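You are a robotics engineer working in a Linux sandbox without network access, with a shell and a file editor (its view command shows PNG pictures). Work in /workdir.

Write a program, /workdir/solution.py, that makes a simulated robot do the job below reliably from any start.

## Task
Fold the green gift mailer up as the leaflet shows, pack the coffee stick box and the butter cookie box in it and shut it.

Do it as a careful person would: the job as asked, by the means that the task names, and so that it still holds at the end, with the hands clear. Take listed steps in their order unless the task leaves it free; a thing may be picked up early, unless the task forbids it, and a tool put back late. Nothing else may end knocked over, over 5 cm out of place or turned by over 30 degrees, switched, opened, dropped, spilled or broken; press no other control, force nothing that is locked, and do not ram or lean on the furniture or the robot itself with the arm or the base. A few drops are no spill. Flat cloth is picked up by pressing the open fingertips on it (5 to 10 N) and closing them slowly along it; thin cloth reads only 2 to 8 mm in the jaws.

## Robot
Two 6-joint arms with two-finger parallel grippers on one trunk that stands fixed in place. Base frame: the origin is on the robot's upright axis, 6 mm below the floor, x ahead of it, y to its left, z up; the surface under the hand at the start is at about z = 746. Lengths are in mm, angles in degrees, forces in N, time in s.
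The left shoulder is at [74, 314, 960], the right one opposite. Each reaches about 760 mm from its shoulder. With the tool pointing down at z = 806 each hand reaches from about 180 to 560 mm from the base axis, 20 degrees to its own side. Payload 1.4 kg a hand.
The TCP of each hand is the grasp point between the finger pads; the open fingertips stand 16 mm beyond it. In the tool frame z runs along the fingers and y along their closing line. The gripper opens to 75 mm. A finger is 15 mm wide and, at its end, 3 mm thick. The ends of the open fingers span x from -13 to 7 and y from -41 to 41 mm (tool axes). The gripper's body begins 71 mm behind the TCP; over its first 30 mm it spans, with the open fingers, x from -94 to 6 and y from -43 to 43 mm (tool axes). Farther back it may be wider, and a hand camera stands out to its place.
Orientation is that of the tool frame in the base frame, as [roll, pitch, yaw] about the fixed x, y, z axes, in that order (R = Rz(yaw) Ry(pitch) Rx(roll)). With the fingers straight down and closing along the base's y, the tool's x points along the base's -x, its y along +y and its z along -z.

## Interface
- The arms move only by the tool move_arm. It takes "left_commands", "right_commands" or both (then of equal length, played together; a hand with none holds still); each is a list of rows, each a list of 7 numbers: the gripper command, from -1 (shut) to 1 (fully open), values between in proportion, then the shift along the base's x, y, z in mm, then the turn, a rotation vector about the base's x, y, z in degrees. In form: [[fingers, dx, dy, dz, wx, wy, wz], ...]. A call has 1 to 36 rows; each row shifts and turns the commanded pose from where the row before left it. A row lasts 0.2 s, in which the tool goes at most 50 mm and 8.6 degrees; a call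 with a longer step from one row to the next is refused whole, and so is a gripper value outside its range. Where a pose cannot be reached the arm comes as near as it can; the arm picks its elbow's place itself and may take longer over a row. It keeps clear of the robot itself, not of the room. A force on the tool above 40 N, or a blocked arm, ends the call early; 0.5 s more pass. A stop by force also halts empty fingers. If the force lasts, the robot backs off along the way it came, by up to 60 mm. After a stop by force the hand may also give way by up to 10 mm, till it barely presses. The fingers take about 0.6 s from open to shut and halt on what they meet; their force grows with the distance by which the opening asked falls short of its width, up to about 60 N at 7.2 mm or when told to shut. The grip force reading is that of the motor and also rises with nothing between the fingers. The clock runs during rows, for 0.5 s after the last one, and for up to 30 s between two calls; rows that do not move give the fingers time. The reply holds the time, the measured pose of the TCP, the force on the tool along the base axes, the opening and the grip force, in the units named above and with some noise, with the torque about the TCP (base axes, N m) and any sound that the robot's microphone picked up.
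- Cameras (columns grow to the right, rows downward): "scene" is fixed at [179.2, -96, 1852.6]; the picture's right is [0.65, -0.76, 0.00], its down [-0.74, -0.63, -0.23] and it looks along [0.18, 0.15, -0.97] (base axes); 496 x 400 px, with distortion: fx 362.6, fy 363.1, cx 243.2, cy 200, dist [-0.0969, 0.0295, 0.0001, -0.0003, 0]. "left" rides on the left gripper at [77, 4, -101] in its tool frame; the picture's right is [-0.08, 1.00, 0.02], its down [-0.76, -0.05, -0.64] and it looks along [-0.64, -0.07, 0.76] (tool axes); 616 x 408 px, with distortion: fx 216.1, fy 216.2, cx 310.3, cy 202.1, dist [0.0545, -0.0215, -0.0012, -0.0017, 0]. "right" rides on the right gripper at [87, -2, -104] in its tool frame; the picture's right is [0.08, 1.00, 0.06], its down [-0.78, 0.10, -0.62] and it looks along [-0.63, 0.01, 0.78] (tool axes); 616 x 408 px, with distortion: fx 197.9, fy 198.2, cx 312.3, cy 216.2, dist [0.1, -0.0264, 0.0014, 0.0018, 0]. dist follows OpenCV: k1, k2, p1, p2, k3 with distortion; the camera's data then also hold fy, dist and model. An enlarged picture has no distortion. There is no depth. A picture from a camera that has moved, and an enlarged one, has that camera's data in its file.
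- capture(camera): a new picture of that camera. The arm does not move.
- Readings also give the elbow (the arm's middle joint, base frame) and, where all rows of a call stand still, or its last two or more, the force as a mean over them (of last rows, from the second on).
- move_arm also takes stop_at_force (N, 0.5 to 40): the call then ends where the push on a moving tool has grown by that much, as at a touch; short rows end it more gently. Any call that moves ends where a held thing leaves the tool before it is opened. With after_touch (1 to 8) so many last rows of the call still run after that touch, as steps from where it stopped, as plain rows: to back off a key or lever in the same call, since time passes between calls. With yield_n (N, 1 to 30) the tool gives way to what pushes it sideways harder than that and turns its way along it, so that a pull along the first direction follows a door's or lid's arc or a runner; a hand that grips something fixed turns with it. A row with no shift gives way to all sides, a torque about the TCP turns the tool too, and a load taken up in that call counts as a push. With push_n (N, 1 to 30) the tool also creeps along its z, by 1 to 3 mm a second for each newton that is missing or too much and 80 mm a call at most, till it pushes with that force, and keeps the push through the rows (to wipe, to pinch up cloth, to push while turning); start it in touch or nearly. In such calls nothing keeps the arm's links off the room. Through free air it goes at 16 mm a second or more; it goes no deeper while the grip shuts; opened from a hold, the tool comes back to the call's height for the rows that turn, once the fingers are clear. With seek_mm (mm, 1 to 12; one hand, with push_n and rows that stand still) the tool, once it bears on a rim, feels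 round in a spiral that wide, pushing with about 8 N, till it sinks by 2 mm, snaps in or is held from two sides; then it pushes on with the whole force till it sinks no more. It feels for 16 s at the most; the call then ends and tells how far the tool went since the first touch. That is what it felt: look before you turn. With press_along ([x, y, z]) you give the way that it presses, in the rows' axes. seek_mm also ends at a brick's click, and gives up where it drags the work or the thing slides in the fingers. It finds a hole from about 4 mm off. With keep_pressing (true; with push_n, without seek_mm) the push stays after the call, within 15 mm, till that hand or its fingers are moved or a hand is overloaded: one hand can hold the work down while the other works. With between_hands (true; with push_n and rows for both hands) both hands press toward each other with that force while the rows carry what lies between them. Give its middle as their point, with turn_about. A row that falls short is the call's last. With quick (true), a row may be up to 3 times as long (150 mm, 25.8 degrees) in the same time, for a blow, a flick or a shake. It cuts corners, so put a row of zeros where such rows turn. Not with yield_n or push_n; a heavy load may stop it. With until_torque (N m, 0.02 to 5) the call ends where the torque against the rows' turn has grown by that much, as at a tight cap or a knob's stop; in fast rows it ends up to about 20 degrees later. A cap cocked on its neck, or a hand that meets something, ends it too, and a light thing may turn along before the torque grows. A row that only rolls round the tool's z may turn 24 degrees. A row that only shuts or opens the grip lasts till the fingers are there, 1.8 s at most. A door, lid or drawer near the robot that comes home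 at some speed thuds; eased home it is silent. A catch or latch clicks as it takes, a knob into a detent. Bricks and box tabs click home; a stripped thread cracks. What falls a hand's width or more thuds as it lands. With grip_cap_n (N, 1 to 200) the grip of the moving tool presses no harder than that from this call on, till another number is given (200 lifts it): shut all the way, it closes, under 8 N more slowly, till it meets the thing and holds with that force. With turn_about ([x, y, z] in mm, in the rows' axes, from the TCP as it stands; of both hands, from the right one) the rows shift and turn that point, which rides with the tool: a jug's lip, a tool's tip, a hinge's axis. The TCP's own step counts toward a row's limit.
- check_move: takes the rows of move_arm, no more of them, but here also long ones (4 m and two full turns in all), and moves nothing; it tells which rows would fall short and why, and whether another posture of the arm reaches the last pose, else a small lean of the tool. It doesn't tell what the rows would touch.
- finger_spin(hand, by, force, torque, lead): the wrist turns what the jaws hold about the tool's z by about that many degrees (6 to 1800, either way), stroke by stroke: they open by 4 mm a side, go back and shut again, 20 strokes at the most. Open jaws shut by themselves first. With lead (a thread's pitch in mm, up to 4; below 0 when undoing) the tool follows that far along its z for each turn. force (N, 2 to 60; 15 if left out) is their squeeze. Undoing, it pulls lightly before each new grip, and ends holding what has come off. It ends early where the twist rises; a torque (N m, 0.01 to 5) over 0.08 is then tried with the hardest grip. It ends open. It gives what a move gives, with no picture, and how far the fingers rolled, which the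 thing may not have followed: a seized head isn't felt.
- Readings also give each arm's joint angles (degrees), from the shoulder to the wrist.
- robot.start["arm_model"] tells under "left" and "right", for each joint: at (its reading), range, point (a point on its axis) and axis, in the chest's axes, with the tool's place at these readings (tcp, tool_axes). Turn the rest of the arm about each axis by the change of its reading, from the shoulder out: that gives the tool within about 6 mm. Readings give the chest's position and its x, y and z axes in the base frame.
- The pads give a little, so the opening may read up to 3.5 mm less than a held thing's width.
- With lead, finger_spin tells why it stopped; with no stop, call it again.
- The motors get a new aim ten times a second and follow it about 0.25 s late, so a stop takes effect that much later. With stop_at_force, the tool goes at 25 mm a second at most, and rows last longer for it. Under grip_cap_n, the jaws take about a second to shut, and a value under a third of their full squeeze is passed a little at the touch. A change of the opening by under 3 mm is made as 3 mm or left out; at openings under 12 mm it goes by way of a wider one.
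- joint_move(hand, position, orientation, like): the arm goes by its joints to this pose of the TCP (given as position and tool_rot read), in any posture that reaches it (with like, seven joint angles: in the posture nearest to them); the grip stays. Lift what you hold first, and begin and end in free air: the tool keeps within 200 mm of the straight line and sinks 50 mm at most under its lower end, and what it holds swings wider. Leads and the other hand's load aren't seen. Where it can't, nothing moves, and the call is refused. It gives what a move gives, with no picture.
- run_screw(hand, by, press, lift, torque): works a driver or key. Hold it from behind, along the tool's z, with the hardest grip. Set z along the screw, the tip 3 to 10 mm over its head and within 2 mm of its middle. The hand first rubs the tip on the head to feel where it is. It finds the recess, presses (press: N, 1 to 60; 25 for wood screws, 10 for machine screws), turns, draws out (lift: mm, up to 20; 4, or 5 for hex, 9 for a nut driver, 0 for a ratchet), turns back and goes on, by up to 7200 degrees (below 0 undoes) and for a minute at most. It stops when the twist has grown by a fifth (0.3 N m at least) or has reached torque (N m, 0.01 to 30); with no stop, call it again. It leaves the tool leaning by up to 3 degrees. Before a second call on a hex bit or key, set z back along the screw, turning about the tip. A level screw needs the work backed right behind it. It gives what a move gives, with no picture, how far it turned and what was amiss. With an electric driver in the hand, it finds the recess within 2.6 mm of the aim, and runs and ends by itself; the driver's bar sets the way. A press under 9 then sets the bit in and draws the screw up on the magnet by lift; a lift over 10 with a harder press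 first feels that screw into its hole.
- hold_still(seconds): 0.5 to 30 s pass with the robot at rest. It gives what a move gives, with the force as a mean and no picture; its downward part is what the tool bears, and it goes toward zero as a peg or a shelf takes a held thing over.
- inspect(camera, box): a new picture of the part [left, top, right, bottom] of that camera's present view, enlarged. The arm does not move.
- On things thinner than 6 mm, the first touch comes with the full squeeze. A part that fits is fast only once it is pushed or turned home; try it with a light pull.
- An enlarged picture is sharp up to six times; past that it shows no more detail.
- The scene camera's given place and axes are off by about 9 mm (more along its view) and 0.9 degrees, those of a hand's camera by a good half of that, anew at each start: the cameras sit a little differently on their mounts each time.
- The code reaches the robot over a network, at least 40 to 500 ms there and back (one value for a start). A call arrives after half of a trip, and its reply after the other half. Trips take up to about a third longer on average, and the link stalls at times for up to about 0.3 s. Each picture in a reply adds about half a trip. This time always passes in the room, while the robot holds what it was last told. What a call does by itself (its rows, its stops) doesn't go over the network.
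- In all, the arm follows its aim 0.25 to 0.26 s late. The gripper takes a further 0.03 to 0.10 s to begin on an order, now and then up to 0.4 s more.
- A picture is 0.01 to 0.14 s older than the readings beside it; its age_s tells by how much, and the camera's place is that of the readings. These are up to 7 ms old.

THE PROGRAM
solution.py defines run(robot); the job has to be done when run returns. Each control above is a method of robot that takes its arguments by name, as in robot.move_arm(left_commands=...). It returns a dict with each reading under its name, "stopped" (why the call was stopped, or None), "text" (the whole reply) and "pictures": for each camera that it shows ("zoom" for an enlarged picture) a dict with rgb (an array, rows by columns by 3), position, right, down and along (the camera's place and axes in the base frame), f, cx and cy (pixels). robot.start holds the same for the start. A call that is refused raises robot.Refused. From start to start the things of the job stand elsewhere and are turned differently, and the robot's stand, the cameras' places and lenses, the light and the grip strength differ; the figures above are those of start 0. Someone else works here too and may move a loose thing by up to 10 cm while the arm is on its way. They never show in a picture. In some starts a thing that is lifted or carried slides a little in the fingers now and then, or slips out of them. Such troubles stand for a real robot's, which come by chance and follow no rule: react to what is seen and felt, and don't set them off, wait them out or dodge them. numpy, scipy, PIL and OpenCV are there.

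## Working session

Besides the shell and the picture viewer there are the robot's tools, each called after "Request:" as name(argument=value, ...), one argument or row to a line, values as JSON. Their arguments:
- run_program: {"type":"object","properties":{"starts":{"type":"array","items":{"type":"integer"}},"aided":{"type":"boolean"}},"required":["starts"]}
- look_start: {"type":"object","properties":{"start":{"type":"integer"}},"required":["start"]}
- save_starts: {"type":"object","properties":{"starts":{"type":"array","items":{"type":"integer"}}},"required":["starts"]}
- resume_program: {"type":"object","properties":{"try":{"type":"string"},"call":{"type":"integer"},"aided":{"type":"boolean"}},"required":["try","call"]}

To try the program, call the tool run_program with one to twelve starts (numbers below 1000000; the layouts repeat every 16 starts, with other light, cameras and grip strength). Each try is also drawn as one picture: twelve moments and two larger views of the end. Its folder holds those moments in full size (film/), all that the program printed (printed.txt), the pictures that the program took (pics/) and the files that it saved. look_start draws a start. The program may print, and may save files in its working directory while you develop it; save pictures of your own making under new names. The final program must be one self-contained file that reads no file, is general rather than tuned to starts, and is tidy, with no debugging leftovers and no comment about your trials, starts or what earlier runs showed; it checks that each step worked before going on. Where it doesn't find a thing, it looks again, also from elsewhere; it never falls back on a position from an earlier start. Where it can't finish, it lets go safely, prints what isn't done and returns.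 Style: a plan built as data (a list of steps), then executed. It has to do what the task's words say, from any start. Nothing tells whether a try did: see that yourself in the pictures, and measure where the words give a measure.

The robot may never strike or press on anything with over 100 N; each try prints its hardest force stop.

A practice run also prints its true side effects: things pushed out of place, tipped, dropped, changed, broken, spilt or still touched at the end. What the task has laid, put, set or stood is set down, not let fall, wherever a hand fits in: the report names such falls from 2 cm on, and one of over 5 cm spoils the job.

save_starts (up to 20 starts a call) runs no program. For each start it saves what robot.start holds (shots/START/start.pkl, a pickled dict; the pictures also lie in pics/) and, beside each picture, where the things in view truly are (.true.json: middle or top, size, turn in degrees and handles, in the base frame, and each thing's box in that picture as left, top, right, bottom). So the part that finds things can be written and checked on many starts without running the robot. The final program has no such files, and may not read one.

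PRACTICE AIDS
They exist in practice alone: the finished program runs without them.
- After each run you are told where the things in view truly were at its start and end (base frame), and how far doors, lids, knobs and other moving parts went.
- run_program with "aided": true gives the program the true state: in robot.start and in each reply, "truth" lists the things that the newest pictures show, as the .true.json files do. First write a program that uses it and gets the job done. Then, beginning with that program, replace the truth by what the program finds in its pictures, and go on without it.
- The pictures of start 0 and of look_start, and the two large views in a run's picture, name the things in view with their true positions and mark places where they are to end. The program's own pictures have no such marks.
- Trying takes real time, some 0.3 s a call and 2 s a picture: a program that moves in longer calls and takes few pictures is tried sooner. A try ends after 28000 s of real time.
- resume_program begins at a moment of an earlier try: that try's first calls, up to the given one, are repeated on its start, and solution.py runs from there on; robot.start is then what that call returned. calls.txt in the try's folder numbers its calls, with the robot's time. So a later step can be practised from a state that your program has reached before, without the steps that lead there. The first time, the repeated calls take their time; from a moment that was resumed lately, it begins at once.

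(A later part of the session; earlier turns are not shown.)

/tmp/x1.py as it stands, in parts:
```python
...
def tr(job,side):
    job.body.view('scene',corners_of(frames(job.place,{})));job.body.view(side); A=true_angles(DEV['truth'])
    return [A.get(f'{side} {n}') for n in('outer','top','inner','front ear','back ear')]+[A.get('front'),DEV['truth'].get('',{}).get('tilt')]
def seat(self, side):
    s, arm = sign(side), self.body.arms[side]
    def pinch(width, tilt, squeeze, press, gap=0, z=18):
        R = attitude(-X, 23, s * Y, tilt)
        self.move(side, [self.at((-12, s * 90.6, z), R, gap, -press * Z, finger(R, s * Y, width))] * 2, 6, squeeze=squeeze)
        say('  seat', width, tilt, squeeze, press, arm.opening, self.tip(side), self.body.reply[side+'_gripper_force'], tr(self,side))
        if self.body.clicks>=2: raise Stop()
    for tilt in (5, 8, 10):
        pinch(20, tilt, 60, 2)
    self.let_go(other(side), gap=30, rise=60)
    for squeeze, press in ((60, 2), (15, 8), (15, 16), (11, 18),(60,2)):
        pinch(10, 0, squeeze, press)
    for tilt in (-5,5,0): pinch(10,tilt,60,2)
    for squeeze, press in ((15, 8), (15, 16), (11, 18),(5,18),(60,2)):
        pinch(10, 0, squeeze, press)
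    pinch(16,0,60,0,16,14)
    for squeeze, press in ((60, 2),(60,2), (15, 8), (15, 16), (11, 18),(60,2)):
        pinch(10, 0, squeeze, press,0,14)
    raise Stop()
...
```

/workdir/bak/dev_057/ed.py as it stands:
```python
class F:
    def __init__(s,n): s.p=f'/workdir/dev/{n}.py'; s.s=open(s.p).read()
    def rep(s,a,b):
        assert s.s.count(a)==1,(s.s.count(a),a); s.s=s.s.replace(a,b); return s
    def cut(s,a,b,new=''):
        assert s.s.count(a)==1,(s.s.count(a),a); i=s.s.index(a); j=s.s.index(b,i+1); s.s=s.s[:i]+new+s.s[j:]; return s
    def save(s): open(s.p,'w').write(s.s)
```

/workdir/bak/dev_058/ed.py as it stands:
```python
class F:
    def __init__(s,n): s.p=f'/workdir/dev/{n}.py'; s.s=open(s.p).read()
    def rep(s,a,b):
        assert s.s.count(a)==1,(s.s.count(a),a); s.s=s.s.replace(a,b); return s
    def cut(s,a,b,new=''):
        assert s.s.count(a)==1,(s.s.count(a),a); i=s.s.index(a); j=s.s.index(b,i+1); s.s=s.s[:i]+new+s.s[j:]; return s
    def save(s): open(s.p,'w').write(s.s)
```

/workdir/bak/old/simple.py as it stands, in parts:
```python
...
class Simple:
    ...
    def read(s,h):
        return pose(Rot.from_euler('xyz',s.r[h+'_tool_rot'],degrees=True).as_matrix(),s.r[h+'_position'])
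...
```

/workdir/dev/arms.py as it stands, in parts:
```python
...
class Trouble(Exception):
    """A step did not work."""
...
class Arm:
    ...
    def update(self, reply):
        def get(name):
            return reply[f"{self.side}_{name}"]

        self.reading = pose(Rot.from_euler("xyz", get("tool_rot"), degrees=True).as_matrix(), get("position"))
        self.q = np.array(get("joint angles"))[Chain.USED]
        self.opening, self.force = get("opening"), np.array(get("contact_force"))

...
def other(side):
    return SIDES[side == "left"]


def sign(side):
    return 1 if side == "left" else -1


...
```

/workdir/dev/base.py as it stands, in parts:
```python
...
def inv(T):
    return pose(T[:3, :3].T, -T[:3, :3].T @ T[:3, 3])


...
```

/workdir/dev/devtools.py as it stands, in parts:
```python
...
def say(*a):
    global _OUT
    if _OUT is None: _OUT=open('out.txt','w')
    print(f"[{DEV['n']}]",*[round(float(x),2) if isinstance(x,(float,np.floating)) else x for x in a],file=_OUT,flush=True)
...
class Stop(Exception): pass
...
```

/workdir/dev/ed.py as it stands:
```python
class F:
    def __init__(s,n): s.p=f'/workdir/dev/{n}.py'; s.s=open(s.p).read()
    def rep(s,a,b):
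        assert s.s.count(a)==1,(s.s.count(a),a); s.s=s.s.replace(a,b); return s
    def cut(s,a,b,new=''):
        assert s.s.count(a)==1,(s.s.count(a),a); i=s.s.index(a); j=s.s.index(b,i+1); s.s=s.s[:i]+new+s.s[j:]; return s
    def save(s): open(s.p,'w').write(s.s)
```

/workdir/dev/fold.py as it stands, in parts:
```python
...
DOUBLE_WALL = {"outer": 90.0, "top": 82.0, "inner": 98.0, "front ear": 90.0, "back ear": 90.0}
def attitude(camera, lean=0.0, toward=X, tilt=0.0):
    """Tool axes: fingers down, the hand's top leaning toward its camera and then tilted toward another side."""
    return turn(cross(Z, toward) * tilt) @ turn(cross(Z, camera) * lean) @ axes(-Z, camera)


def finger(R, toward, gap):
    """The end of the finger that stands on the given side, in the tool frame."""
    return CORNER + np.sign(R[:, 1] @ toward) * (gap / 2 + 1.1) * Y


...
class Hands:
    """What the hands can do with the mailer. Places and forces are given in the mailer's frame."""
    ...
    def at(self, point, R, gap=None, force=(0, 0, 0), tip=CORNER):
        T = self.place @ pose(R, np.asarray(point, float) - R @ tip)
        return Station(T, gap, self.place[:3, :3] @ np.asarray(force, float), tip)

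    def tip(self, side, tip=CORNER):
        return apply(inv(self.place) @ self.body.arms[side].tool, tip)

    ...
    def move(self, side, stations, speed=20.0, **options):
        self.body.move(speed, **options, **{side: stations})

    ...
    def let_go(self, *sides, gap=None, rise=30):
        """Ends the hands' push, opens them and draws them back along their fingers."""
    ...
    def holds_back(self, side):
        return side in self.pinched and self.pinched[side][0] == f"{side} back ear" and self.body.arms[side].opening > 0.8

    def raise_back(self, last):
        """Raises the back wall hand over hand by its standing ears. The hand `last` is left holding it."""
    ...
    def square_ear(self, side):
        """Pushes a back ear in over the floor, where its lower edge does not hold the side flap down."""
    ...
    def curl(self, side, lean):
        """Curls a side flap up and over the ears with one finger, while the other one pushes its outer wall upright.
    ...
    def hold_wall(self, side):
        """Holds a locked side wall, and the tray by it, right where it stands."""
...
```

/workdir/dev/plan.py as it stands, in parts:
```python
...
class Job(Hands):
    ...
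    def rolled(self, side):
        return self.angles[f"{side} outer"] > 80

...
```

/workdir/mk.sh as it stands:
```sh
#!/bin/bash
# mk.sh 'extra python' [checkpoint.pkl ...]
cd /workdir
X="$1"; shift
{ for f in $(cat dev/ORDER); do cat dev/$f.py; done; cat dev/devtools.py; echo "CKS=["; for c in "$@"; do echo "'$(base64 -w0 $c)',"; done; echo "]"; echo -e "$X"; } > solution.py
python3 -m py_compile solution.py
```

Request:
resume_program(
  try="058_start85",
  call=587,
  aided=true,
)

```text
start 85: the program ran to its end; ended at 794 s after 59 calls; force stops 0; side effects: gift mailer right side is still touched; gift mailer right inner is still touched; picture: runs/059_start85/film.png
truly, at the start (base frame, mm): green gift mailer middle [351.0, 111.0, 746.0], turned -69.0 degrees; coffee stick box middle [424.0, 396.0, 754.0], turned 29.0 degrees; green gift mailer inside top [355.0, 113.0, 748.0], turned -69.0 degrees; butter cookie box middle [546.0, -198.0, 754.0], turned 129.0 degrees; green station plug middle [421.0, 545.0, 751.0], turned -82.0 degrees; blue station plug middle [409.0, 594.0, 750.0], turned -107.0 degrees; green gift mailer left inner wall middle [282.0, 288.0, 746.0], turned to 0.0 degrees (shut 90.0, open 0.0); green gift mailer left wall top middle [295.0, 256.0, 746.0], turned to 0.0 degrees (shut 90.0, open 0.0); red station plug middle [622.0, -346.0, 750.0], turned 103.0 degrees; yellow station plug middle [630.0, -380.0, 750.0], turned 103.0 degrees; green gift mailer left outer wall middle [307.0, 223.0, 746.0], turned to -0.0 degrees (shut 90.0, open 0.0); purple station plug middle [639.0, -414.0, 750.0], turned 103.0 degrees; green gift mailer left back ear middle [390.0, 243.0, 746.0], turned to 0.0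 degrees (shut 90.0, open 0.0); green gift mailer left front ear middle [233.0, 182.0, 746.0], turned to -0.0 degrees (shut 90.0, open 0.0); green gift mailer right inner wall middle [420.0, -65.0, 746.0], turned to 0.0 degrees (shut 90.0, open 0.0); green gift mailer right front ear middle [312.0, -21.0, 746.0], turned to -0.0 degrees (shut 90.0, open 0.0)
truly, at the end (base frame, mm): green gift mailer middle [376.0, -13.0, 747.0], turned -86.0 degrees; coffee stick box middle [424.0, 396.0, 754.0], turned 29.0 degrees; green gift mailer inside top [380.0, -13.0, 749.0], turned -86.0 degrees; butter cookie box middle [546.0, -199.0, 754.0], turned 130.0 degrees; green gift mailer right front ear middle [353.0, -100.0, 776.0], turned to 89.5 degrees (shut 90.0, open 0.0); green gift mailer right inner wall middle [382.0, -95.0, 779.0], turned to 99.9 degrees (shut 90.0, open 0.0); green gift mailer right outer wall middle [383.0, -102.0, 778.0], turned to 89.7 degrees (shut 90.0, open 0.0); green gift mailer right wall top middle [382.0, -99.0, 810.0], turned to 80.4 degrees (shut 90.0, open 0.0); green gift mailer right back ear middle [413.0, -96.0, 777.0], turned to 89.5 degrees (shut 90.0, open 0.0); green gift mailer left wall top middle [370.0, 71.0, 811.0], turned to 81.3 degrees (shut 90.0, open 0.0); green gift mailer left front ear middle [340.0, 69.0, 777.0], turned to 89.5 degrees (shut 90.0, open 0.0); green gift mailer left inner wall middle [370.0, 68.0, 781.0], turned to 98.0 degrees (shut 90.0, open 0.0); green gift mailer left outer wall middle [369.0, 75.0, 779.0], turned to 89.6 degrees (shut 90.0, open 0.0); green gift mailer front wall middle [323.0, -17.0, 778.0], turned to 90.9 degrees (shut 90.0, open 0.0); green gift mailer left back ear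 middle [400.0, 74.0, 778.0], turned to 89.5 degrees (shut 90.0, open 0.0); green gift mailer left lid wing middle [424.0, 90.0, 864.0], turned to 0.9 degrees (shut 90.0, open 0.0)
truly, parts that move: green gift mailer left inner wall turns from 90 (shut) to 0 (open) degrees: 0 at the start, 0 to 109.4 on the way, 98 at the end; green gift mailer left wall top turns from 90 (shut) to 0 (open) degrees: 0 at the start, -0.1 to 99.3 on the way, 81.3 at the end; green gift mailer left outer wall turns from 90 (shut) to 0 (open) degrees: -0 at the start, -0.2 to 90.4 on the way, 89.6 at the end; green gift mailer left back ear turns from 90 (shut) to 0 (open) degrees: 0 at the start, 0 to 156.1 on the way, 89.5 at the end; green gift mailer left front ear turns from 90 (shut) to 0 (open) degrees: -0 at the start, -68.2 to 156.5 on the way, 89.5 at the end; green gift mailer right inner wall turns from 90 (shut) to 0 (open) degrees: 0 at the start, 0 to 108.5 on the way, 99.9 at the end; green gift mailer right front ear turns from 90 (shut) to 0 (open) degrees: -0 at the start, -68.2 to 156.8 on the way, 89.5 at the end; green gift mailer left lid wing turns from 90 (shut) to 0 (open) degrees: 0 at the start, 0 to 0.9 on the way, 0.9 at the end
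```

```bash
cd /workdir; grep -v "fol \[" $(ls -d runs/*_start85 | tail -1)/out.txt | cut -c1-170
```

```text
[587] RESUMED [ 0.   0.2 -0.1  0.  -0.2  0.   0. ]
[588] STEP 22 raise and lock the right side wall try 1 time 744.1 real 967
[592]   squared [ 10.7 -89.3  28.6]
[601] PEEK rocked moved [-1.5  2.6  9.   0.3] tilt 6 lid=0
[623] PEEK curled moved [-1.6  3.   0.   0.5] tilt 0 Rbe=90 Router=90 Rtop=99 Rinner=50
[627]   seat 20 5 60 2 19.5 [-17.3 -77.6  23.9] 47.8 [89.1, 91.8, 71.6, 89.4, 89.4, 90.9, 0]
[630]   seat 20 8 60 2 17.2 [-17.1 -78.8  24.2] 34.8 [89.0, 82.5, 85.0, 89.4, 89.4, 90.9, 0]
[633]   seat 20 10 60 2 15.2 [-17.3 -79.6  24.5] 51.3 [89.1, 77.5, 92.7, 89.4, 89.4, 90.9, 0]
[639]   seat 10 0 60 2 8.6 [-12.1 -79.3  23.6] 52.3 [89.9, 71.6, 108.5, 89.5, 89.5, 90.9, 1]
[642]   seat 10 0 15 8 9.0 [-12.6 -79.3  22.9] 18.4 [89.9, 71.8, 108.3, 89.5, 89.5, 90.9, 1]
[643] NOTE None {'heard': 'click, click'}
[646]   seat 10 0 15 16 9.0 [-14.6 -78.2  20.4] 15.9 [89.7, 80.4, 99.9, 89.5, 89.5, 90.9, 0]
[646] STOPPED
[646] END real 1095
```

```bash
cd /workdir && python3 - <<'EOF'
s=open('/tmp/x1.py').read()
s=s.replace("tr(self,side))","DEV.get('tr') and tr(self,side))").replace("    for tilt in (-5,5,0)","    DEV['tr']=1; say(tr(self,side))\n    for tilt in (-5,5,0)")
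s+='''
_keep=keep
def keep(job,step):
    if DEV['step'] is None: DEV['step']=-1; return
    _keep(job,step)
'''
open('/tmp/x1.py','w').write(s)
EOF
./mk.sh "$(cat /tmp/x1.py)" runs/058_start85/ck_587.pkl runs/058_start89/ck_658.pkl runs/058_start103/ck_620.pkl
```

```text
(no output)
```

Request:
resume_program(
  try="058_start85",
  call=587,
  aided=true,
)

```text
start 85: the program ran to its end; ended at 792 s after 46 calls; force stops 0; side effects: gift mailer right side is still touched; gift mailer right inner is still touched; picture: runs/060_start85/film.png
truly, at the start (base frame, mm): green gift mailer middle [351.0, 111.0, 746.0], turned -69.0 degrees; coffee stick box middle [424.0, 396.0, 754.0], turned 29.0 degrees; green gift mailer inside top [355.0, 113.0, 748.0], turned -69.0 degrees; butter cookie box middle [546.0, -198.0, 754.0], turned 129.0 degrees; green station plug middle [421.0, 545.0, 751.0], turned -82.0 degrees; blue station plug middle [409.0, 594.0, 750.0], turned -107.0 degrees; green gift mailer left inner wall middle [282.0, 288.0, 746.0], turned to 0.0 degrees (shut 90.0, open 0.0); green gift mailer left wall top middle [295.0, 256.0, 746.0], turned to 0.0 degrees (shut 90.0, open 0.0); red station plug middle [622.0, -346.0, 750.0], turned 103.0 degrees; yellow station plug middle [630.0, -380.0, 750.0], turned 103.0 degrees; green gift mailer left outer wall middle [307.0, 223.0, 746.0], turned to -0.0 degrees (shut 90.0, open 0.0); purple station plug middle [639.0, -414.0, 750.0], turned 103.0 degrees; green gift mailer left back ear middle [390.0, 243.0, 746.0], turned to 0.0 degrees (shut 90.0, open 0.0); green gift mailer left front ear middle [233.0, 182.0, 746.0], turned to -0.0 degrees (shut 90.0,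 open 0.0); green gift mailer right inner wall middle [420.0, -65.0, 746.0], turned to 0.0 degrees (shut 90.0, open 0.0); green gift mailer right front ear middle [312.0, -21.0, 746.0], turned to -0.0 degrees (shut 90.0, open 0.0)
truly, at the end (base frame, mm): green gift mailer middle [374.0, -13.0, 747.0], turned -86.0 degrees; coffee stick box middle [424.0, 396.0, 754.0], turned 29.0 degrees; butter cookie box middle [546.0, -199.0, 754.0], turned 130.0 degrees; green gift mailer right front ear middle [351.0, -101.0, 776.0], turned to 89.5 degrees (shut 90.0, open 0.0); green gift mailer right inner wall middle [380.0, -95.0, 779.0], turned to 99.4 degrees (shut 90.0, open 0.0); green gift mailer right outer wall middle [381.0, -102.0, 778.0], turned to 89.7 degrees (shut 90.0, open 0.0); green gift mailer right wall top middle [381.0, -99.0, 810.0], turned to 81.0 degrees (shut 90.0, open 0.0); green gift mailer right back ear middle [411.0, -96.0, 777.0], turned to 89.5 degrees (shut 90.0, open 0.0); green gift mailer left wall top middle [368.0, 71.0, 811.0], turned to 81.3 degrees (shut 90.0, open 0.0); green gift mailer left front ear middle [338.0, 69.0, 777.0], turned to 89.5 degrees (shut 90.0, open 0.0); green gift mailer left inner wall middle [368.0, 68.0, 780.0], turned to 98.0 degrees (shut 90.0, open 0.0); green gift mailer left outer wall middle [367.0, 75.0, 779.0], turned to 89.6 degrees (shut 90.0, open 0.0); green gift mailer front wall middle [321.0, -18.0, 778.0], turned to 90.9 degrees (shut 90.0, open 0.0); green gift mailer left lid wing middle [421.0, 90.0, 863.0], turned to 0.9 degrees (shut 90.0, open 0.0); green gift mailer right lid wing middle [437.0, -110.0, 862.0], turned to 0.5 degrees (shut 90.0, open 0.0); green gift mailer back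 wall middle [428.0, -9.0, 779.0], turned to 89.2 degrees (shut 90.0, open 0.0)
truly, parts that move: green gift mailer left inner wall turns from 90 (shut) to 0 (open) degrees: 0 at the start, 0 to 99.3 on the way, 98 at the end; green gift mailer left wall top turns from 90 (shut) to 0 (open) degrees: 0 at the start, 0 to 81.3 on the way, 81.3 at the end; green gift mailer left outer wall turns from 90 (shut) to 0 (open) degrees: -0 at the start, -0 to 90.3 on the way, 89.6 at the end; green gift mailer left back ear turns from 90 (shut) to 0 (open) degrees: 0 at the start, 0 to 89.7 on the way, 89.5 at the end; green gift mailer left front ear turns from 90 (shut) to 0 (open) degrees: -0 at the start, -0 to 89.8 on the way, 89.5 at the end; green gift mailer right inner wall turns from 90 (shut) to 0 (open) degrees: 0 at the start, 0 to 111.7 on the way, 99.4 at the end; green gift mailer right front ear turns from 90 (shut) to 0 (open) degrees: -0 at the start, -0 to 90.9 on the way, 89.5 at the end; green gift mailer front wall turns from 90 (shut) to 0 (open) degrees: 91 at the start, 90.9 to 91 on the way, 90.9 at the end
```

```bash
cd /workdir; grep -v "fol \[" $(ls -d runs/*_start85 | tail -1)/out.txt | cut -c1-170
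```

```text
[587] RESUMED [ 0.   0.2 -0.1  0.  -0.2  0.   0. ]
[592]   squared [ 11.5 -89.2  28.1]
[600] PEEK rocked moved [-2.8  2.7  9.   0.1] tilt 5 lid=0 Rbe=87
[622] PEEK curled moved [-2.1  3.   0.   0.4] tilt 0 Rbe=90 Router=90 Rtop=99 Rinner=49
[624]   seat 20 5 60 2 19.1 [-15.7 -77.9  23.7] 48.7 None
[625]   seat 20 8 60 2 16.8 [-15.6 -78.9  24.2] 37.4 None
[626]   seat 20 10 60 2 15.2 [-15.6 -79.5  24.1] 51.9 None
[630]   seat 10 0 60 2 8.6 [-11.4 -79.3  23.8] 52.0 None
[631]   seat 10 0 15 8 9.0 [-12.5 -78.8  22.8] 18.0 None
[632] NOTE None {'heard': 'click, click'}
[633]   seat 10 0 15 16 9.0 [-13.7 -78.1  20.4] 16.2 None
[633] STOPPED
[633] END real 119
```

```bash
cd /workdir && python3 - <<'EOF'
s=open('/tmp/x1.py').read()
i=s.index("    for squeeze, press in ((60, 2), (15, 8), (15, 16), (11, 18),(60,2)):"); j=s.index("    raise Stop()\nHands")
s=s[:i]+'''    for k in range(8):
        pinch(10,0,60,2); a=arm.opening; pinch(10,0,15,2); say('SPRING',arm.opening-a,tr(self,side))
        g=(14,20,30,14,20,30,14,14)[k]
        pinch(g,5*(g>14),60,0,g); say('open',tr(self,side))
        if g>14: pinch(20,5,60,2)
'''+s[j:]
open('/tmp/x2.py','w').write(s)
EOF
./mk.sh "$(cat /tmp/x2.py)" runs/058_start85/ck_587.pkl runs/058_start89/ck_658.pkl runs/058_start103/ck_620.pkl
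```

```text
(no output)
```

Request:
resume_program(
  try="058_start89",
  call=658,
  aided=true,
)

```text
start 89: the program ran to its end; ended at 1106 s after 53 calls; force stops 0; side effects: gift mailer right side is still touched; gift mailer right inner is still touched; picture: runs/061_start89/film.png
truly, at the start (base frame, mm): green gift mailer middle [396.0, -95.0, 751.0], turned -136.0 degrees; coffee stick box middle [444.0, 147.0, 759.0], turned -47.0 degrees; green gift mailer inside top [399.0, -98.0, 753.0], turned -136.0 degrees; butter cookie box middle [293.0, -418.0, 759.0], turned 104.0 degrees; green gift mailer right back ear middle [377.0, -231.0, 751.0], turned to 0.0 degrees (shut 90.0, open 0.0); green gift mailer right wall top middle [285.0, -202.0, 751.0], turned to 0.0 degrees (shut 90.0, open 0.0); green gift mailer right outer wall middle [310.0, -178.0, 751.0], turned to -0.0 degrees (shut 90.0, open 0.0); green gift mailer front wall middle [337.0, -33.0, 751.0], turned to 0.0 degrees (shut 90.0, open 0.0); green gift mailer right lid wing middle [442.0, -286.0, 751.0], turned to 0.0 degrees (shut 90.0, open 0.0); green gift mailer right inner wall middle [260.0, -226.0, 751.0], turned to 0.0 degrees (shut 90.0, open 0.0); green gift mailer back wall middle [456.0, -156.0, 751.0], turned to -0.0 degrees (shut 90.0, open 0.0); green gift mailer right front ear middle [260.0, -110.0, 751.0], turned to -0.0 degrees (shut 90.0, open 0.0); green gift mailer left front ear middle [416.0, 41.0, 751.0], turned to -0.0 degrees (shut 90.0, open 0.0); green gift mailer lid middle [514.0, -217.0, 751.0], turned to -0.0 degrees (shut 90.0, open 0.0); green gift mailer left outer wall middle [483.0, -11.0, 751.0], turned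 to -0.0 degrees (shut 90.0, open 0.0); green gift mailer tuck flap middle [570.0, -274.0, 751.0], turned to -0.0 degrees (shut 90.0, open 0.0)
truly, at the end (base frame, mm): green gift mailer middle [389.0, -5.0, 752.0], turned -90.0 degrees; coffee stick box middle [392.0, 331.0, 759.0], turned 0.0 degrees; green gift mailer inside top [393.0, -5.0, 753.0], turned -90.0 degrees; butter cookie box middle [293.0, -418.0, 759.0], turned 104.0 degrees; green gift mailer right front ear middle [357.0, -90.0, 782.0], turned to 89.5 degrees (shut 90.0, open 0.0); green gift mailer right inner wall middle [388.0, -87.0, 784.0], turned to 99.7 degrees (shut 90.0, open 0.0); green gift mailer right outer wall middle [388.0, -94.0, 783.0], turned to 89.7 degrees (shut 90.0, open 0.0); green gift mailer right wall top middle [388.0, -90.0, 815.0], turned to 80.7 degrees (shut 90.0, open 0.0); green gift mailer left wall top middle [389.0, 80.0, 816.0], turned to 83.5 degrees (shut 90.0, open 0.0); green gift mailer right back ear middle [419.0, -91.0, 782.0], turned to 89.5 degrees (shut 90.0, open 0.0); green gift mailer left front ear middle [358.0, 80.0, 783.0], turned to 89.5 degrees (shut 90.0, open 0.0); green gift mailer left inner wall middle [389.0, 76.0, 785.0], turned to 95.8 degrees (shut 90.0, open 0.0); green gift mailer left outer wall middle [389.0, 83.0, 784.0], turned to 89.6 degrees (shut 90.0, open 0.0); green gift mailer left back ear middle [420.0, 80.0, 783.0], turned to 89.5 degrees (shut 90.0, open 0.0); green gift mailer front wall middle [334.0, -5.0, 783.0], turned to 88.5 degrees (shut 90.0, open 0.0); green gift mailer left lid wing middle [448.0, 94.0, 868.0], turned to -1.4 degrees (shut 90.0, open 0.0)
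truly, parts that move: green gift mailer right back ear turns from 90 (shut) to 0 (open) degrees: 0 at the start, 0 to 155.4 on the way, 89.5 at the end; green gift mailer right wall top turns from 90 (shut) to 0 (open) degrees: 0 at the start, -0.1 to 99.3 on the way, 80.7 at the end; green gift mailer right outer wall turns from 90 (shut) to 0 (open) degrees: -0 at the start, -0.2 to 90.4 on the way, 89.7 at the end; green gift mailer front wall turns from 90 (shut) to 0 (open) degrees: 0 at the start, 0 to 159.8 on the way, 88.5 at the end; green gift mailer right lid wing turns from 90 (shut) to 0 (open) degrees: 0 at the start, 0 to 0.2 on the way, 0.1 at the end; green gift mailer right inner wall turns from 90 (shut) to 0 (open) degrees: 0 at the start, 0 to 107 on the way, 99.7 at the end; green gift mailer back wall turns from 90 (shut) to 0 (open) degrees: -0 at the start, -0 to 87.5 on the way, 87.4 at the end; green gift mailer right front ear turns from 90 (shut) to 0 (open) degrees: -0 at the start, -73.8 to 158.1 on the way, 89.5 at the end
```

```bash
cd /workdir; grep -v "fol \[" $(ls -d runs/*_start89 | tail -1)/out.txt | sed 's/ None$//' | cut -c1-170
```

```text
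[658] RESUMED [ 0.  -0.1  0.   0.2  0.1  0.   0. ]
[665]   squared [ 11.4 -88.7  29. ]
[674] PEEK rocked moved [-1.   3.8  9.  -0.2] tilt 6 lid=-1
[696] PEEK curled moved [-0.9  3.7  0.  -0.2] tilt 0 Rbe=90 Router=90 Rtop=99 Rinner=48
[698]   seat 20 5 60 2 19.0 [-16.2 -76.8  24.8] 53.7
[699]   seat 20 8 60 2 17.1 [-16.  -77.7  25. ] 42.7
[700]   seat 20 10 60 2 15.6 [-15.9 -78.5  25. ] 34.3
[704]   seat 10 0 60 2 8.4 [-10.  -76.2  25.3] 56.7
[705]   seat 10 0 15 2 9.1 [ -9.4 -77.   24.9] 17.6
[707] SPRING 0.7 [89.9, 73.2, 106.9, 89.5, 89.5, 87.9, 2]
[708]   seat 14 0 60 0 14.1 [-12.9 -82.   15.6] 0.0
[710] open [89.6, 79.4, 99.8, 89.5, 89.5, 87.9, 0]
[711] NOTE None {'heard': 'click, click'}
[711]   seat 10 0 60 2 8.4 [-12.9 -82.5  15.5] 57.1
[711] STOPPED
[711] END real 1355
```

```bash
cd /workdir && python3 - <<'EOF'
s=open('/tmp/x1.py').read()
i=s.index("    for squeeze, press in ((60, 2), (15, 8), (15, 16), (11, 18),(60,2)):"); j=s.index("    raise Stop()\nHands")
s=s[:i]+'''    pinch(10,0,60,2); pinch(10,0,60,16); DEV['tr']=1; pinch(10,0,60,2)
    pinch(10,0,60,2,7); pinch(10,0,60,10,7); pinch(10,0,60,18,7);pinch(10,0,60,0,7); pinch(12,0,60,0,12.5)
    for squeeze, press in ((60, 2), (15, 8), (15, 16), (11, 18),(60,2)):
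        pinch(10, 0, squeeze, press)
'''+s[j:]
open('/tmp/x2.py','w').write(s)
EOF
./mk.sh "$(cat /tmp/x2.py)" runs/058_start85/ck_587.pkl runs/058_start89/ck_658.pkl runs/058_start103/ck_620.pkl
```

```text
(no output)
```

Request:
resume_program(
  try="058_start89",
  call=658,
  aided=true,
)

```text
start 89: the program ran to its end; ended at 1114 s after 61 calls; force stops 0; side effects: gift mailer right side is still touched; gift mailer right inner is still touched; picture: runs/062_start89/film.png
truly, at the start (base frame, mm): green gift mailer middle [396.0, -95.0, 751.0], turned -136.0 degrees; coffee stick box middle [444.0, 147.0, 759.0], turned -47.0 degrees; green gift mailer inside top [399.0, -98.0, 753.0], turned -136.0 degrees; butter cookie box middle [293.0, -418.0, 759.0], turned 104.0 degrees; green gift mailer right back ear middle [377.0, -231.0, 751.0], turned to 0.0 degrees (shut 90.0, open 0.0); green gift mailer right wall top middle [285.0, -202.0, 751.0], turned to 0.0 degrees (shut 90.0, open 0.0); green gift mailer right outer wall middle [310.0, -178.0, 751.0], turned to -0.0 degrees (shut 90.0, open 0.0); green gift mailer front wall middle [337.0, -33.0, 751.0], turned to 0.0 degrees (shut 90.0, open 0.0); green gift mailer right lid wing middle [442.0, -286.0, 751.0], turned to 0.0 degrees (shut 90.0, open 0.0); green gift mailer right inner wall middle [260.0, -226.0, 751.0], turned to 0.0 degrees (shut 90.0, open 0.0); green gift mailer back wall middle [456.0, -156.0, 751.0], turned to -0.0 degrees (shut 90.0, open 0.0); green gift mailer right front ear middle [260.0, -110.0, 751.0], turned to -0.0 degrees (shut 90.0, open 0.0); green gift mailer left front ear middle [416.0, 41.0, 751.0], turned to -0.0 degrees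 (shut 90.0, open 0.0); green gift mailer lid middle [514.0, -217.0, 751.0], turned to -0.0 degrees (shut 90.0, open 0.0); green gift mailer left outer wall middle [483.0, -11.0, 751.0], turned to -0.0 degrees (shut 90.0, open 0.0); green gift mailer tuck flap middle [570.0, -274.0, 751.0], turned to -0.0 degrees (shut 90.0, open 0.0)
truly, at the end (base frame, mm): green gift mailer middle [390.0, 5.0, 753.0], turned -90.0 degrees; coffee stick box middle [392.0, 331.0, 759.0], turned 0.0 degrees; green gift mailer inside top [394.0, 5.0, 755.0], turned -90.0 degrees; butter cookie box middle [293.0, -418.0, 759.0], turned 104.0 degrees; green gift mailer right front ear middle [359.0, -81.0, 782.0], turned to 89.5 degrees (shut 90.0, open 0.0); green gift mailer right inner wall middle [390.0, -78.0, 785.0], turned to 99.7 degrees (shut 90.0, open 0.0); green gift mailer right outer wall middle [390.0, -84.0, 783.0], turned to 89.7 degrees (shut 90.0, open 0.0); green gift mailer right wall top middle [390.0, -82.0, 815.0], turned to 80.6 degrees (shut 90.0, open 0.0); green gift mailer left wall top middle [390.0, 89.0, 818.0], turned to 83.5 degrees (shut 90.0, open 0.0); green gift mailer right back ear middle [421.0, -81.0, 782.0], turned to 89.5 degrees (shut 90.0, open 0.0); green gift mailer left front ear middle [359.0, 89.0, 786.0], turned to 89.5 degrees (shut 90.0, open 0.0); green gift mailer left inner wall middle [390.0, 85.0, 788.0], turned to 95.8 degrees (shut 90.0, open 0.0); green gift mailer left outer wall middle [390.0, 93.0, 787.0], turned to 89.6 degrees (shut 90.0, open 0.0); green gift mailer front wall middle [335.0, 4.0, 784.0], turned to 88.9 degrees (shut 90.0, open 0.0); green gift mailer left lid wing middle [448.0, 102.0, 871.0], turned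 to -1.4 degrees (shut 90.0, open 0.0); green gift mailer right lid wing middle [447.0, -98.0, 867.0], turned to 0.1 degrees (shut 90.0, open 0.0)
truly, parts that move: green gift mailer right back ear turns from 90 (shut) to 0 (open) degrees: 0 at the start, 0 to 91.4 on the way, 89.5 at the end; green gift mailer right wall top turns from 90 (shut) to 0 (open) degrees: 0 at the start, -0.1 to 99.3 on the way, 80.6 at the end; green gift mailer right outer wall turns from 90 (shut) to 0 (open) degrees: -0 at the start, -0 to 90.4 on the way, 89.7 at the end; green gift mailer front wall turns from 90 (shut) to 0 (open) degrees: 0 at the start, 0 to 88.9 on the way, 88.9 at the end; green gift mailer right lid wing turns from 90 (shut) to 0 (open) degrees: 0 at the start, 0 to 0.1 on the way, 0.1 at the end; green gift mailer right inner wall turns from 90 (shut) to 0 (open) degrees: 0 at the start, 0 to 109.9 on the way, 99.7 at the end; green gift mailer back wall turns from 90 (shut) to 0 (open) degrees: -0 at the start, -0 to 87.4 on the way, 87.4 at the end; green gift mailer right front ear turns from 90 (shut) to 0 (open) degrees: -0 at the start, -0 to 92.4 on the way, 89.5 at the end
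```

```bash
cd /workdir; grep -v "fol \[" $(ls -d runs/*_start89 | tail -1)/out.txt | sed 's/ None$//' | cut -c1-170 | tail -n +5
```

```text
[696]   seat 20 5 60 2 19.4 [-15.4 -75.6  24.4] 55.9
[697]   seat 20 8 60 2 17.1 [-15.4 -76.6  24.8] 42.0
[698]   seat 20 10 60 2 15.6 [-15.3 -77.4  25.3] 33.7
[702]   seat 10 0 60 2 8.4 [ -9.5 -73.7  25. ] 56.6
[704]   seat 10 0 60 16 8.4 [-11.  -74.7  23.3] 57.1
[708]   seat 10 0 60 2 8.4 [ -9.2 -74.1  24.8] 56.6 [90.0, 70.3, 109.9, 89.5, 89.5, 87.4, 2]
[711]   seat 10 0 60 2 9.1 [ -9.1 -74.2  24.8] 15.1 [90.0, 70.3, 109.8, 89.5, 89.5, 87.4, 2]
[715]   seat 10 0 60 10 9.1 [ -9.7 -74.3  23.8] 14.8 [89.9, 72.0, 108.1, 89.5, 89.5, 87.5, 2]
[716] NOTE None {'heard': 'click, click'}
[719]   seat 10 0 60 18 9.1 [-10.7 -74.6  20.5] 16.0 [89.7, 80.6, 99.7, 89.5, 89.5, 88.8, 1]
[719] STOPPED
[719] END real 164
```

```bash
cd /workdir && cat > /tmp/e3.py <<'EOF'
import sys; sys.path.insert(0,'/workdir/dev')
from ed import F
f=F('fold')
f.cut("    def seat(self, side):","    def hold_wall(",'''    def seat(self, side):
        """Squeezes the double wall, eases the grip and slides down it till both its tabs have clicked into their slots.

        Unless the other hand holds the back wall up, it makes room for the wrist."""
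        s, arm = sign(side), self.body.arms[side]

        def pinch(gap, squeeze, press, tilt=0):
            R = attitude(-X, 23, s * Y, tilt)
            station = self.at((-12, s * 90.6, 18), R, gap, -press * Z, finger(R, s * Y, 20 if tilt else 10))
            self.move(side, [station] * 2, 6, squeeze=squeeze)
            say('  seat', 20 if tilt else 10, tilt, round(gap) or squeeze, press, arm.opening, self.tip(side), self.body.reply[side + '_gripper_force'])

        for tilt in (5, 8, 10):
            if arm.opening > 13:
                pinch(0, 60, 2, tilt)
        if other(side) in self.pinched and not self.holds_back(other(side)):
            self.let_go(other(side), gap=30, rise=60)
        by_force = [(0, 60, 2), (0, 15, 8), (0, 15, 16), (0, 11, 18)]
        by_opening = [(0, 60, 2), (7, 60, 8), (7, 60, 16), (7, 60, 21)]
        anew = [(7, 60, 0), (12.5, 60, 0)]
        for row in by_force + by_opening + anew + by_force + by_opening:
            pinch(*row)
            if not 6 < arm.opening < 17:
                raise Trouble(f"the {side} side wall did not roll over")
            if self.body.clicks >= 2:
                pinch(0, 60, 4)
                self.pinched[side] = ("floor", inv(self.place) @ arm.aim)
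                return
        raise Trouble(f"the tabs of the {side} side wall did not click")

''')
f.save()
f=F('plan')
f.cut("        holder, (outer, top, inner) = other(side)","        if holder in self.pinched:",'''        holder, (outer, top, inner) = other(side), (f"{side} {name}" for name in ("outer", "top", "inner"))
        if not self.rolled(side):
            if self.rolled(holder):
                self.hold_wall(holder)
            else:
                self.raise_back(holder)
            self.unsure = {"back": (30, 96), outer: (0, 54), top: (0, 60), inner: (0, 72)}
            if self.angles[outer] < 15:
                self.square_ear(side)
            self.curl(side, 25 if self.rolled(holder) else 33)
        elif self.body.clicks < 2:
            self.hold_wall(side)
        if self.body.clicks < 2:
            self.unsure.update({outer: (24, 96), top: (30, 84), inner: (30, 108)})
            self.seat(side)
        self.angles.update({f"{side} {name}": angle for name, angle in DOUBLE_WALL.items()}, front=90.0, back=90.0)
''')
f.save()
EOF
python3 /tmp/e3.py; grep -A12 "TROUBLE the tabs" runs/058_start{89,103}/out.txt runs/057_start94/out.txt | grep "LOOK" | cut -c1-200; sed -n '/^class Sighting/,/^def /p' dev/vision.py | sed -n '/def measure/,$p' | head -60
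```

```text
runs/058_start89/out.txt-[751] LOOK 0.62 moved [-9.1 10.5 -4.9] err [ 0.9  0.1  0.  -0.2] Rbe 90/83! Router 43/43 Rtop 50/57 Rinner 71/64
runs/058_start103/out.txt-[722] LOOK 0.58 moved [-14.4  40.6  -9.3] err [-0.1 -0.2  0.  -0.7] Rbe 90/81! Router 42/35 Rtop 66/56 Rinner 59/66
runs/057_start94/out.txt-[648] LOOK 0.75 moved [ 1.2 -4.5  2.6] err [ 1.   1.1  0.  -0. ] Louter 49/nan Ltop 61/53 Linner 58/66 Lwing 0/7! Rfe 92/85!
    def measure(self, unsure, far=False):
        """`unsure` gives the range of each crease that may have changed. Tells which share of the edges fit."""
        steady = [name for name in PANELS if not set(ancestors(name)) & set(unsure)]
        self.search(unsure, far)
        self.refine((12, 8, 5, 3), names=steady)
        for name, (low, high) in unsure.items():
            self.scan(name, low, high)
        share = self.refine((6, 4, 3, 3), unsure)
        self.angles.update({name: float(np.clip(self.angles[name], low - 3, high + 3)) for name, (low, high) in unsure.items()})
        return share
```

```bash
cd /workdir && cat > /tmp/e4.py <<'EOF'
import sys; sys.path.insert(0,'/workdir/dev')
from ed import F
f=F('fold')
f.cut('''                pinch(0, 60, 4)
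''',"    def hold_wall(",'''                break
        pinch(0, 60, 4)
        self.pinched[side] = ("floor", inv(self.place) @ arm.aim)

''')
f.save()
f=F('plan')
f.cut("        elif self.body.clicks < 2:","        if holder in self.pinched:",'''            self.seat(side)
        elif self.body.clicks < 2:
            self.hold_wall(side)
            self.seat(side)
        self.angles.update({f"{side} {name}": angle for name, angle in DOUBLE_WALL.items()}, front=90.0, back=90.0)
        if self.body.clicks < 2:
            self.unsure = {outer: (33, 96), top: (36, 84), inner: (57, 105)}
            raise Trouble(f"the tabs of the {side} side wall did not click")
''')
f.save()
EOF
python3 /tmp/e4.py; sed -n '/def fold_side/,/def bed/p' dev/plan.py | head -30
cat > /tmp/x3.py <<'EOF'
STOP_AT="straighten the tray"; MAX_TROUBLE=4
_mv=Hands.move
def mv(self,side,stations,speed=20.0,**o):
    if sys._getframe(2).f_code.co_name=='seat':
        DEV['k']=DEV.get('k',0)+1
        if DEV['k']<=JAM and stations[0].gap<JAMGAP:
            o['squeeze']=60
            for s in stations: s.gap=0
    return _mv(self,side,stations,speed,**o)
import sys
Hands.move=mv
EOF
./mk.sh "$(cat /tmp/x3.py)\nJAM=12;JAMGAP=10" runs/058_start85/ck_587.pkl runs/058_start89/ck_658.pkl
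```

```text
    def fold_side(self, side):
        """Raises a side wall, rolls it over the ears and locks it, while the other hand holds the mailer."""
        holder, (outer, top, inner) = other(side), (f"{side} {name}" for name in ("outer", "top", "inner"))
        if not self.rolled(side):
            if self.rolled(holder):
                self.hold_wall(holder)
            else:
                self.raise_back(holder)
            self.unsure = {"back": (30, 96), outer: (0, 54), top: (0, 60), inner: (0, 72)}
            if self.angles[outer] < 15:
                self.square_ear(side)
            self.curl(side, 25 if self.rolled(holder) else 33)
            self.seat(side)
        elif self.body.clicks < 2:
            self.hold_wall(side)
            self.seat(side)
        self.angles.update({f"{side} {name}": angle for name, angle in DOUBLE_WALL.items()}, front=90.0, back=90.0)
        if self.body.clicks < 2:
            self.unsure = {outer: (33, 96), top: (36, 84), inner: (57, 105)}
            raise Trouble(f"the tabs of the {side} side wall did not click")
        if holder in self.pinched:
            self.let_go(holder, gap=30, rise=60)
        self.unsure = {"lid": (-9, 15)}
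        return self.look()

    def bed(self, carton):
```

Request:
resume_program(
  try="058_start89",
  call=658,
  aided=true,
)

```text
start 89: the program ran to its end; ended at 1131 s after 70 calls; force stops 0; side effects: gift mailer right side is still touched; gift mailer right inner is still touched; picture: runs/063_start89/film.png
truly, at the start (base frame, mm): green gift mailer middle [396.0, -95.0, 751.0], turned -136.0 degrees; coffee stick box middle [444.0, 147.0, 759.0], turned -47.0 degrees; green gift mailer inside top [399.0, -98.0, 753.0], turned -136.0 degrees; butter cookie box middle [293.0, -418.0, 759.0], turned 104.0 degrees; green gift mailer right back ear middle [377.0, -231.0, 751.0], turned to 0.0 degrees (shut 90.0, open 0.0); green gift mailer right wall top middle [285.0, -202.0, 751.0], turned to 0.0 degrees (shut 90.0, open 0.0); green gift mailer right outer wall middle [310.0, -178.0, 751.0], turned to -0.0 degrees (shut 90.0, open 0.0); green gift mailer front wall middle [337.0, -33.0, 751.0], turned to 0.0 degrees (shut 90.0, open 0.0); green gift mailer right lid wing middle [442.0, -286.0, 751.0], turned to 0.0 degrees (shut 90.0, open 0.0); green gift mailer right inner wall middle [260.0, -226.0, 751.0], turned to 0.0 degrees (shut 90.0, open 0.0); green gift mailer back wall middle [456.0, -156.0, 751.0], turned to -0.0 degrees (shut 90.0, open 0.0); green gift mailer right front ear middle [260.0, -110.0, 751.0], turned to -0.0 degrees (shut 90.0, open 0.0); green gift mailer left front ear middle [416.0, 41.0, 751.0], turned to -0.0 degrees (shut 90.0, open 0.0); green gift mailer lid middle [514.0, -217.0, 751.0], turned to -0.0 degrees (shut 90.0, open 0.0); green gift mailer left outer wall middle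 [483.0, -11.0, 751.0], turned to -0.0 degrees (shut 90.0, open 0.0); green gift mailer tuck flap middle [570.0, -274.0, 751.0], turned to -0.0 degrees (shut 90.0, open 0.0)
truly, at the end (base frame, mm): green gift mailer middle [390.0, -1.0, 752.0], turned -90.0 degrees; coffee stick box middle [392.0, 331.0, 759.0], turned 0.0 degrees; green gift mailer inside top [394.0, -1.0, 753.0], turned -90.0 degrees; butter cookie box middle [293.0, -418.0, 759.0], turned 104.0 degrees; green gift mailer right front ear middle [359.0, -86.0, 782.0], turned to 89.5 degrees (shut 90.0, open 0.0); green gift mailer right inner wall middle [390.0, -83.0, 784.0], turned to 99.5 degrees (shut 90.0, open 0.0); green gift mailer right outer wall middle [390.0, -90.0, 783.0], turned to 89.7 degrees (shut 90.0, open 0.0); green gift mailer right wall top middle [390.0, -87.0, 815.0], turned to 80.9 degrees (shut 90.0, open 0.0); green gift mailer right back ear middle [421.0, -87.0, 782.0], turned to 89.5 degrees (shut 90.0, open 0.0); green gift mailer front wall middle [336.0, -1.0, 783.0], turned to 89.0 degrees (shut 90.0, open 0.0); green gift mailer right lid wing middle [447.0, -102.0, 867.0], turned to 0.1 degrees (shut 90.0, open 0.0); green gift mailer back wall middle [445.0, -2.0, 783.0], turned to 89.0 degrees (shut 90.0, open 0.0); green gift mailer lid middle [447.0, -2.0, 867.0], turned to -0.8 degrees (shut 90.0, open 0.0); green gift mailer left lid wing middle [448.0, 98.0, 868.0], turned to -1.4 degrees (shut 90.0, open 0.0); green gift mailer left wall top middle [391.0, 84.0, 816.0], turned to 83.5 degrees (shut 90.0, open 0.0); green gift mailer left outer wall middle [391.0, 87.0, 784.0], turned to 89.6 degrees (shut 90.0, open 0.0)
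truly, parts that move: green gift mailer right back ear turns from 90 (shut) to 0 (open) degrees: 0 at the start, 0 to 90.4 on the way, 89.5 at the end; green gift mailer right wall top turns from 90 (shut) to 0 (open) degrees: 0 at the start, -0.1 to 99.4 on the way, 80.9 at the end; green gift mailer right outer wall turns from 90 (shut) to 0 (open) degrees: -0 at the start, -0.5 to 90.4 on the way, 89.7 at the end; green gift mailer front wall turns from 90 (shut) to 0 (open) degrees: 0 at the start, 0 to 89 on the way, 89 at the end; green gift mailer right lid wing turns from 90 (shut) to 0 (open) degrees: 0 at the start, 0 to 0.1 on the way, 0.1 at the end; green gift mailer right inner wall turns from 90 (shut) to 0 (open) degrees: 0 at the start, 0 to 106.3 on the way, 99.5 at the end; green gift mailer back wall turns from 90 (shut) to 0 (open) degrees: -0 at the start, -0 to 89 on the way, 89 at the end; green gift mailer right front ear turns from 90 (shut) to 0 (open) degrees: -0 at the start, -0 to 92.4 on the way, 89.5 at the end
```

```bash
cd /workdir && grep -v "fol \[" $(ls -d runs/*_start89 | tail -1)/out.txt | cut -c1-150 | tail -n 13; ./mk.sh "$(cat /tmp/x3.py)\nJAM=22;JAMGAP=20" runs/058_start85/ck_587.pkl runs/058_start89/ck_658.pkl
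```

```text
[713]   seat 10 0 7 21 8.7 [-13.9 -75.5  23.4] 36.0
[716]   seat 10 0 7 0 8.7 [-10.3 -74.8  26.1] 35.2
[717]   seat 10 0 12 0 12.5 [ -8.8 -78.6  24.5] 0.0
[718]   seat 10 0 60 2 8.7 [ -9.4 -79.6  23.7] 57.0
[719]   seat 10 0 15 8 9.1 [ -9.9 -79.7  23. ] 17.3
[721]   seat 10 0 15 16 9.1 [-11.2 -79.8  22.3] 17.5
[722] NOTE None {'heard': 'click, click'}
[722]   seat 10 0 11 18 9.1 [-11.9 -80.   19.3] 12.3
[724]   seat 10 0 60 4 8.7 [ -9.5 -79.2  20.7] 57.0
[727] LOOK 0.72 moved [6.7 5.9 0.1] err [ 0.4 -0.3 -1.  -0.1] lid -1/-1
[728] STEP 23 straighten the tray try 1 time 1130.6 real 179
[728] STOPPED
[728] END real 179
```

Request:
resume_program(
  try="058_start85",
  call=587,
  aided=true,
)

```text
start 85: the program ran to its end; ended at 881 s after 136 calls; force stops 0; side effects: gift mailer right side is still touched; gift mailer right inner is still touched; picture: runs/064_start85/film.png
truly, at the start (base frame, mm): green gift mailer middle [351.0, 111.0, 746.0], turned -69.0 degrees; coffee stick box middle [424.0, 396.0, 754.0], turned 29.0 degrees; green gift mailer inside top [355.0, 113.0, 748.0], turned -69.0 degrees; butter cookie box middle [546.0, -198.0, 754.0], turned 129.0 degrees; green station plug middle [421.0, 545.0, 751.0], turned -82.0 degrees; blue station plug middle [409.0, 594.0, 750.0], turned -107.0 degrees; green gift mailer left inner wall middle [282.0, 288.0, 746.0], turned to 0.0 degrees (shut 90.0, open 0.0); green gift mailer left wall top middle [295.0, 256.0, 746.0], turned to 0.0 degrees (shut 90.0, open 0.0); red station plug middle [622.0, -346.0, 750.0], turned 103.0 degrees; yellow station plug middle [630.0, -380.0, 750.0], turned 103.0 degrees; green gift mailer left outer wall middle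 [307.0, 223.0, 746.0], turned to -0.0 degrees (shut 90.0, open 0.0); purple station plug middle [639.0, -414.0, 750.0], turned 103.0 degrees; green gift mailer left back ear middle [390.0, 243.0, 746.0], turned to 0.0 degrees (shut 90.0, open 0.0); green gift mailer left front ear middle [233.0, 182.0, 746.0], turned to -0.0 degrees (shut 90.0, open 0.0); green gift mailer right inner wall middle [420.0, -65.0, 746.0], turned to 0.0 degrees (shut 90.0, open 0.0); green gift mailer right front ear middle [312.0, -21.0, 746.0], turned to -0.0 degrees (shut 90.0, open 0.0)
truly, at the end (base frame, mm): green gift mailer middle [363.0, -11.0, 746.0], turned -91.0 degrees; coffee stick box middle [424.0, 396.0, 754.0], turned 29.0 degrees; green gift mailer inside top [367.0, -11.0, 748.0], turned -91.0 degrees; butter cookie box middle [546.0, -199.0, 754.0], turned 130.0 degrees; green gift mailer right front ear middle [332.0, -96.0, 776.0], turned to 89.5 degrees (shut 90.0, open 0.0); green gift mailer right inner wall middle [362.0, -93.0, 779.0], turned to 100.0 degrees (shut 90.0, open 0.0); green gift mailer right outer wall middle [361.0, -99.0, 778.0], turned to 90.0 degrees (shut 90.0, open 0.0); green gift mailer right wall top middle [361.0, -96.0, 810.0], turned to 80.4 degrees (shut 90.0, open 0.0); green gift mailer right back ear middle [392.0, -97.0, 777.0], turned to 89.5 degrees (shut 90.0, open 0.0); green gift mailer front wall middle [309.0, -10.0, 777.0], turned to 90.7 degrees (shut 90.0, open 0.0); green gift mailer right lid wing middle [417.0, -112.0, 862.0], turned to 0.5 degrees (shut 90.0, open 0.0); green gift mailer back wall middle [418.0, -12.0, 778.0], turned to 89.2 degrees (shut 90.0, open 0.0); green gift mailer lid middle [419.0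, -12.0, 862.0], turned to 0.0 degrees (shut 90.0, open 0.0); green gift mailer left lid wing middle [420.0, 88.0, 862.0], turned to 0.9 degrees (shut 90.0, open 0.0); green gift mailer left wall top middle [365.0, 74.0, 810.0], turned to 81.7 degrees (shut 90.0, open 0.0); green gift mailer left inner wall middle [365.0, 70.0, 779.0], turned to 97.6 degrees (shut 90.0, open 0.0)
truly, parts that move: green gift mailer left inner wall turns from 90 (shut) to 0 (open) degrees: 0 at the start, 0 to 99.3 on the way, 97.6 at the end; green gift mailer left wall top turns from 90 (shut) to 0 (open) degrees: 0 at the start, 0 to 81.7 on the way, 81.7 at the end; green gift mailer left outer wall turns from 90 (shut) to 0 (open) degrees: -0 at the start, -0 to 90.3 on the way, 89.6 at the end; green gift mailer left back ear turns from 90 (shut) to 0 (open) degrees: 0 at the start, 0 to 89.8 on the way, 89.5 at the end; green gift mailer left front ear turns from 90 (shut) to 0 (open) degrees: -0 at the start, -0 to 89.8 on the way, 89.5 at the end; green gift mailer right inner wall turns from 90 (shut) to 0 (open) degrees: 0 at the start, 0 to 112.6 on the way, 100 at the end; green gift mailer right front ear turns from 90 (shut) to 0 (open) degrees: -0 at the start, -0 to 90.9 on the way, 89.5 at the end; green gift mailer front wall turns from 90 (shut) to 0 (open) degrees: 91 at the start, 90.7 to 91 on the way, 90.7 at the end
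```

```bash
cd /workdir; grep -v "fol \[" $(ls -d runs/*_start85 | tail -1)/out.txt | cut -c1-150 | tail -n +26 | head -30
```

```text
[657]   seat 10 0 7 21 8.6 [-15.2 -77.2  21. ] 40.6
[659]   seat 10 0 60 4 8.6 [-10.5 -78.6  23.3] 40.5
[659] TROUBLE the tabs of the right side wall did not click
[662] PEEK trouble moved [2.4 7.5 1.  0.6] tilt 1 Rtop=68 Rinner=112
[670] LOOK 0.67 moved [-15.    8.2  -4.6] err [ 0.9  0.6  0.  -0.4] Router 50/52 Rtop 58/52 Rinner 60/64
[671] STEP 22 raise and lock the right side wall try 2 time 829.2 real 167
[678]    pinched 8.6
[687] PEEK rocked moved [-1.1 -0.3  0.   0.2] tilt 0 Rtop=54 Rinner=65
[708] PEEK curled moved [-1.   0.4  0.   0.3] tilt 0 Router=88 Rtop=69 Rinner=81
[710]   seat 20 5 60 2 9.0 [-19.7 -84.6  21.9] 51.7
[713]   seat 10 0 60 2 8.6 [-14.1 -82.9  21.8] 52.1
[714]   seat 10 0 15 8 9.0 [-15.4 -82.9  21.3] 18.5
[716]   seat 10 0 15 16 9.0 [-15.8 -82.9  20.9] 18.1
[717] NOTE None {'heard': 'click, click'}
[717]   seat 10 0 11 18 9.4 [-16.  -82.5  19.3] 12.1
[719]   seat 10 0 60 4 8.6 [-14.3 -83.2  20.4] 51.5
[722] LOOK 0.78 moved [ 7.   1.  -0.5] err [ 1.   0.2  0.  -0.4] lid -1/0
[723] STEP 23 straighten the tray try 1 time 881.0 real 258
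[723] STOPPED
[723] END real 258
```

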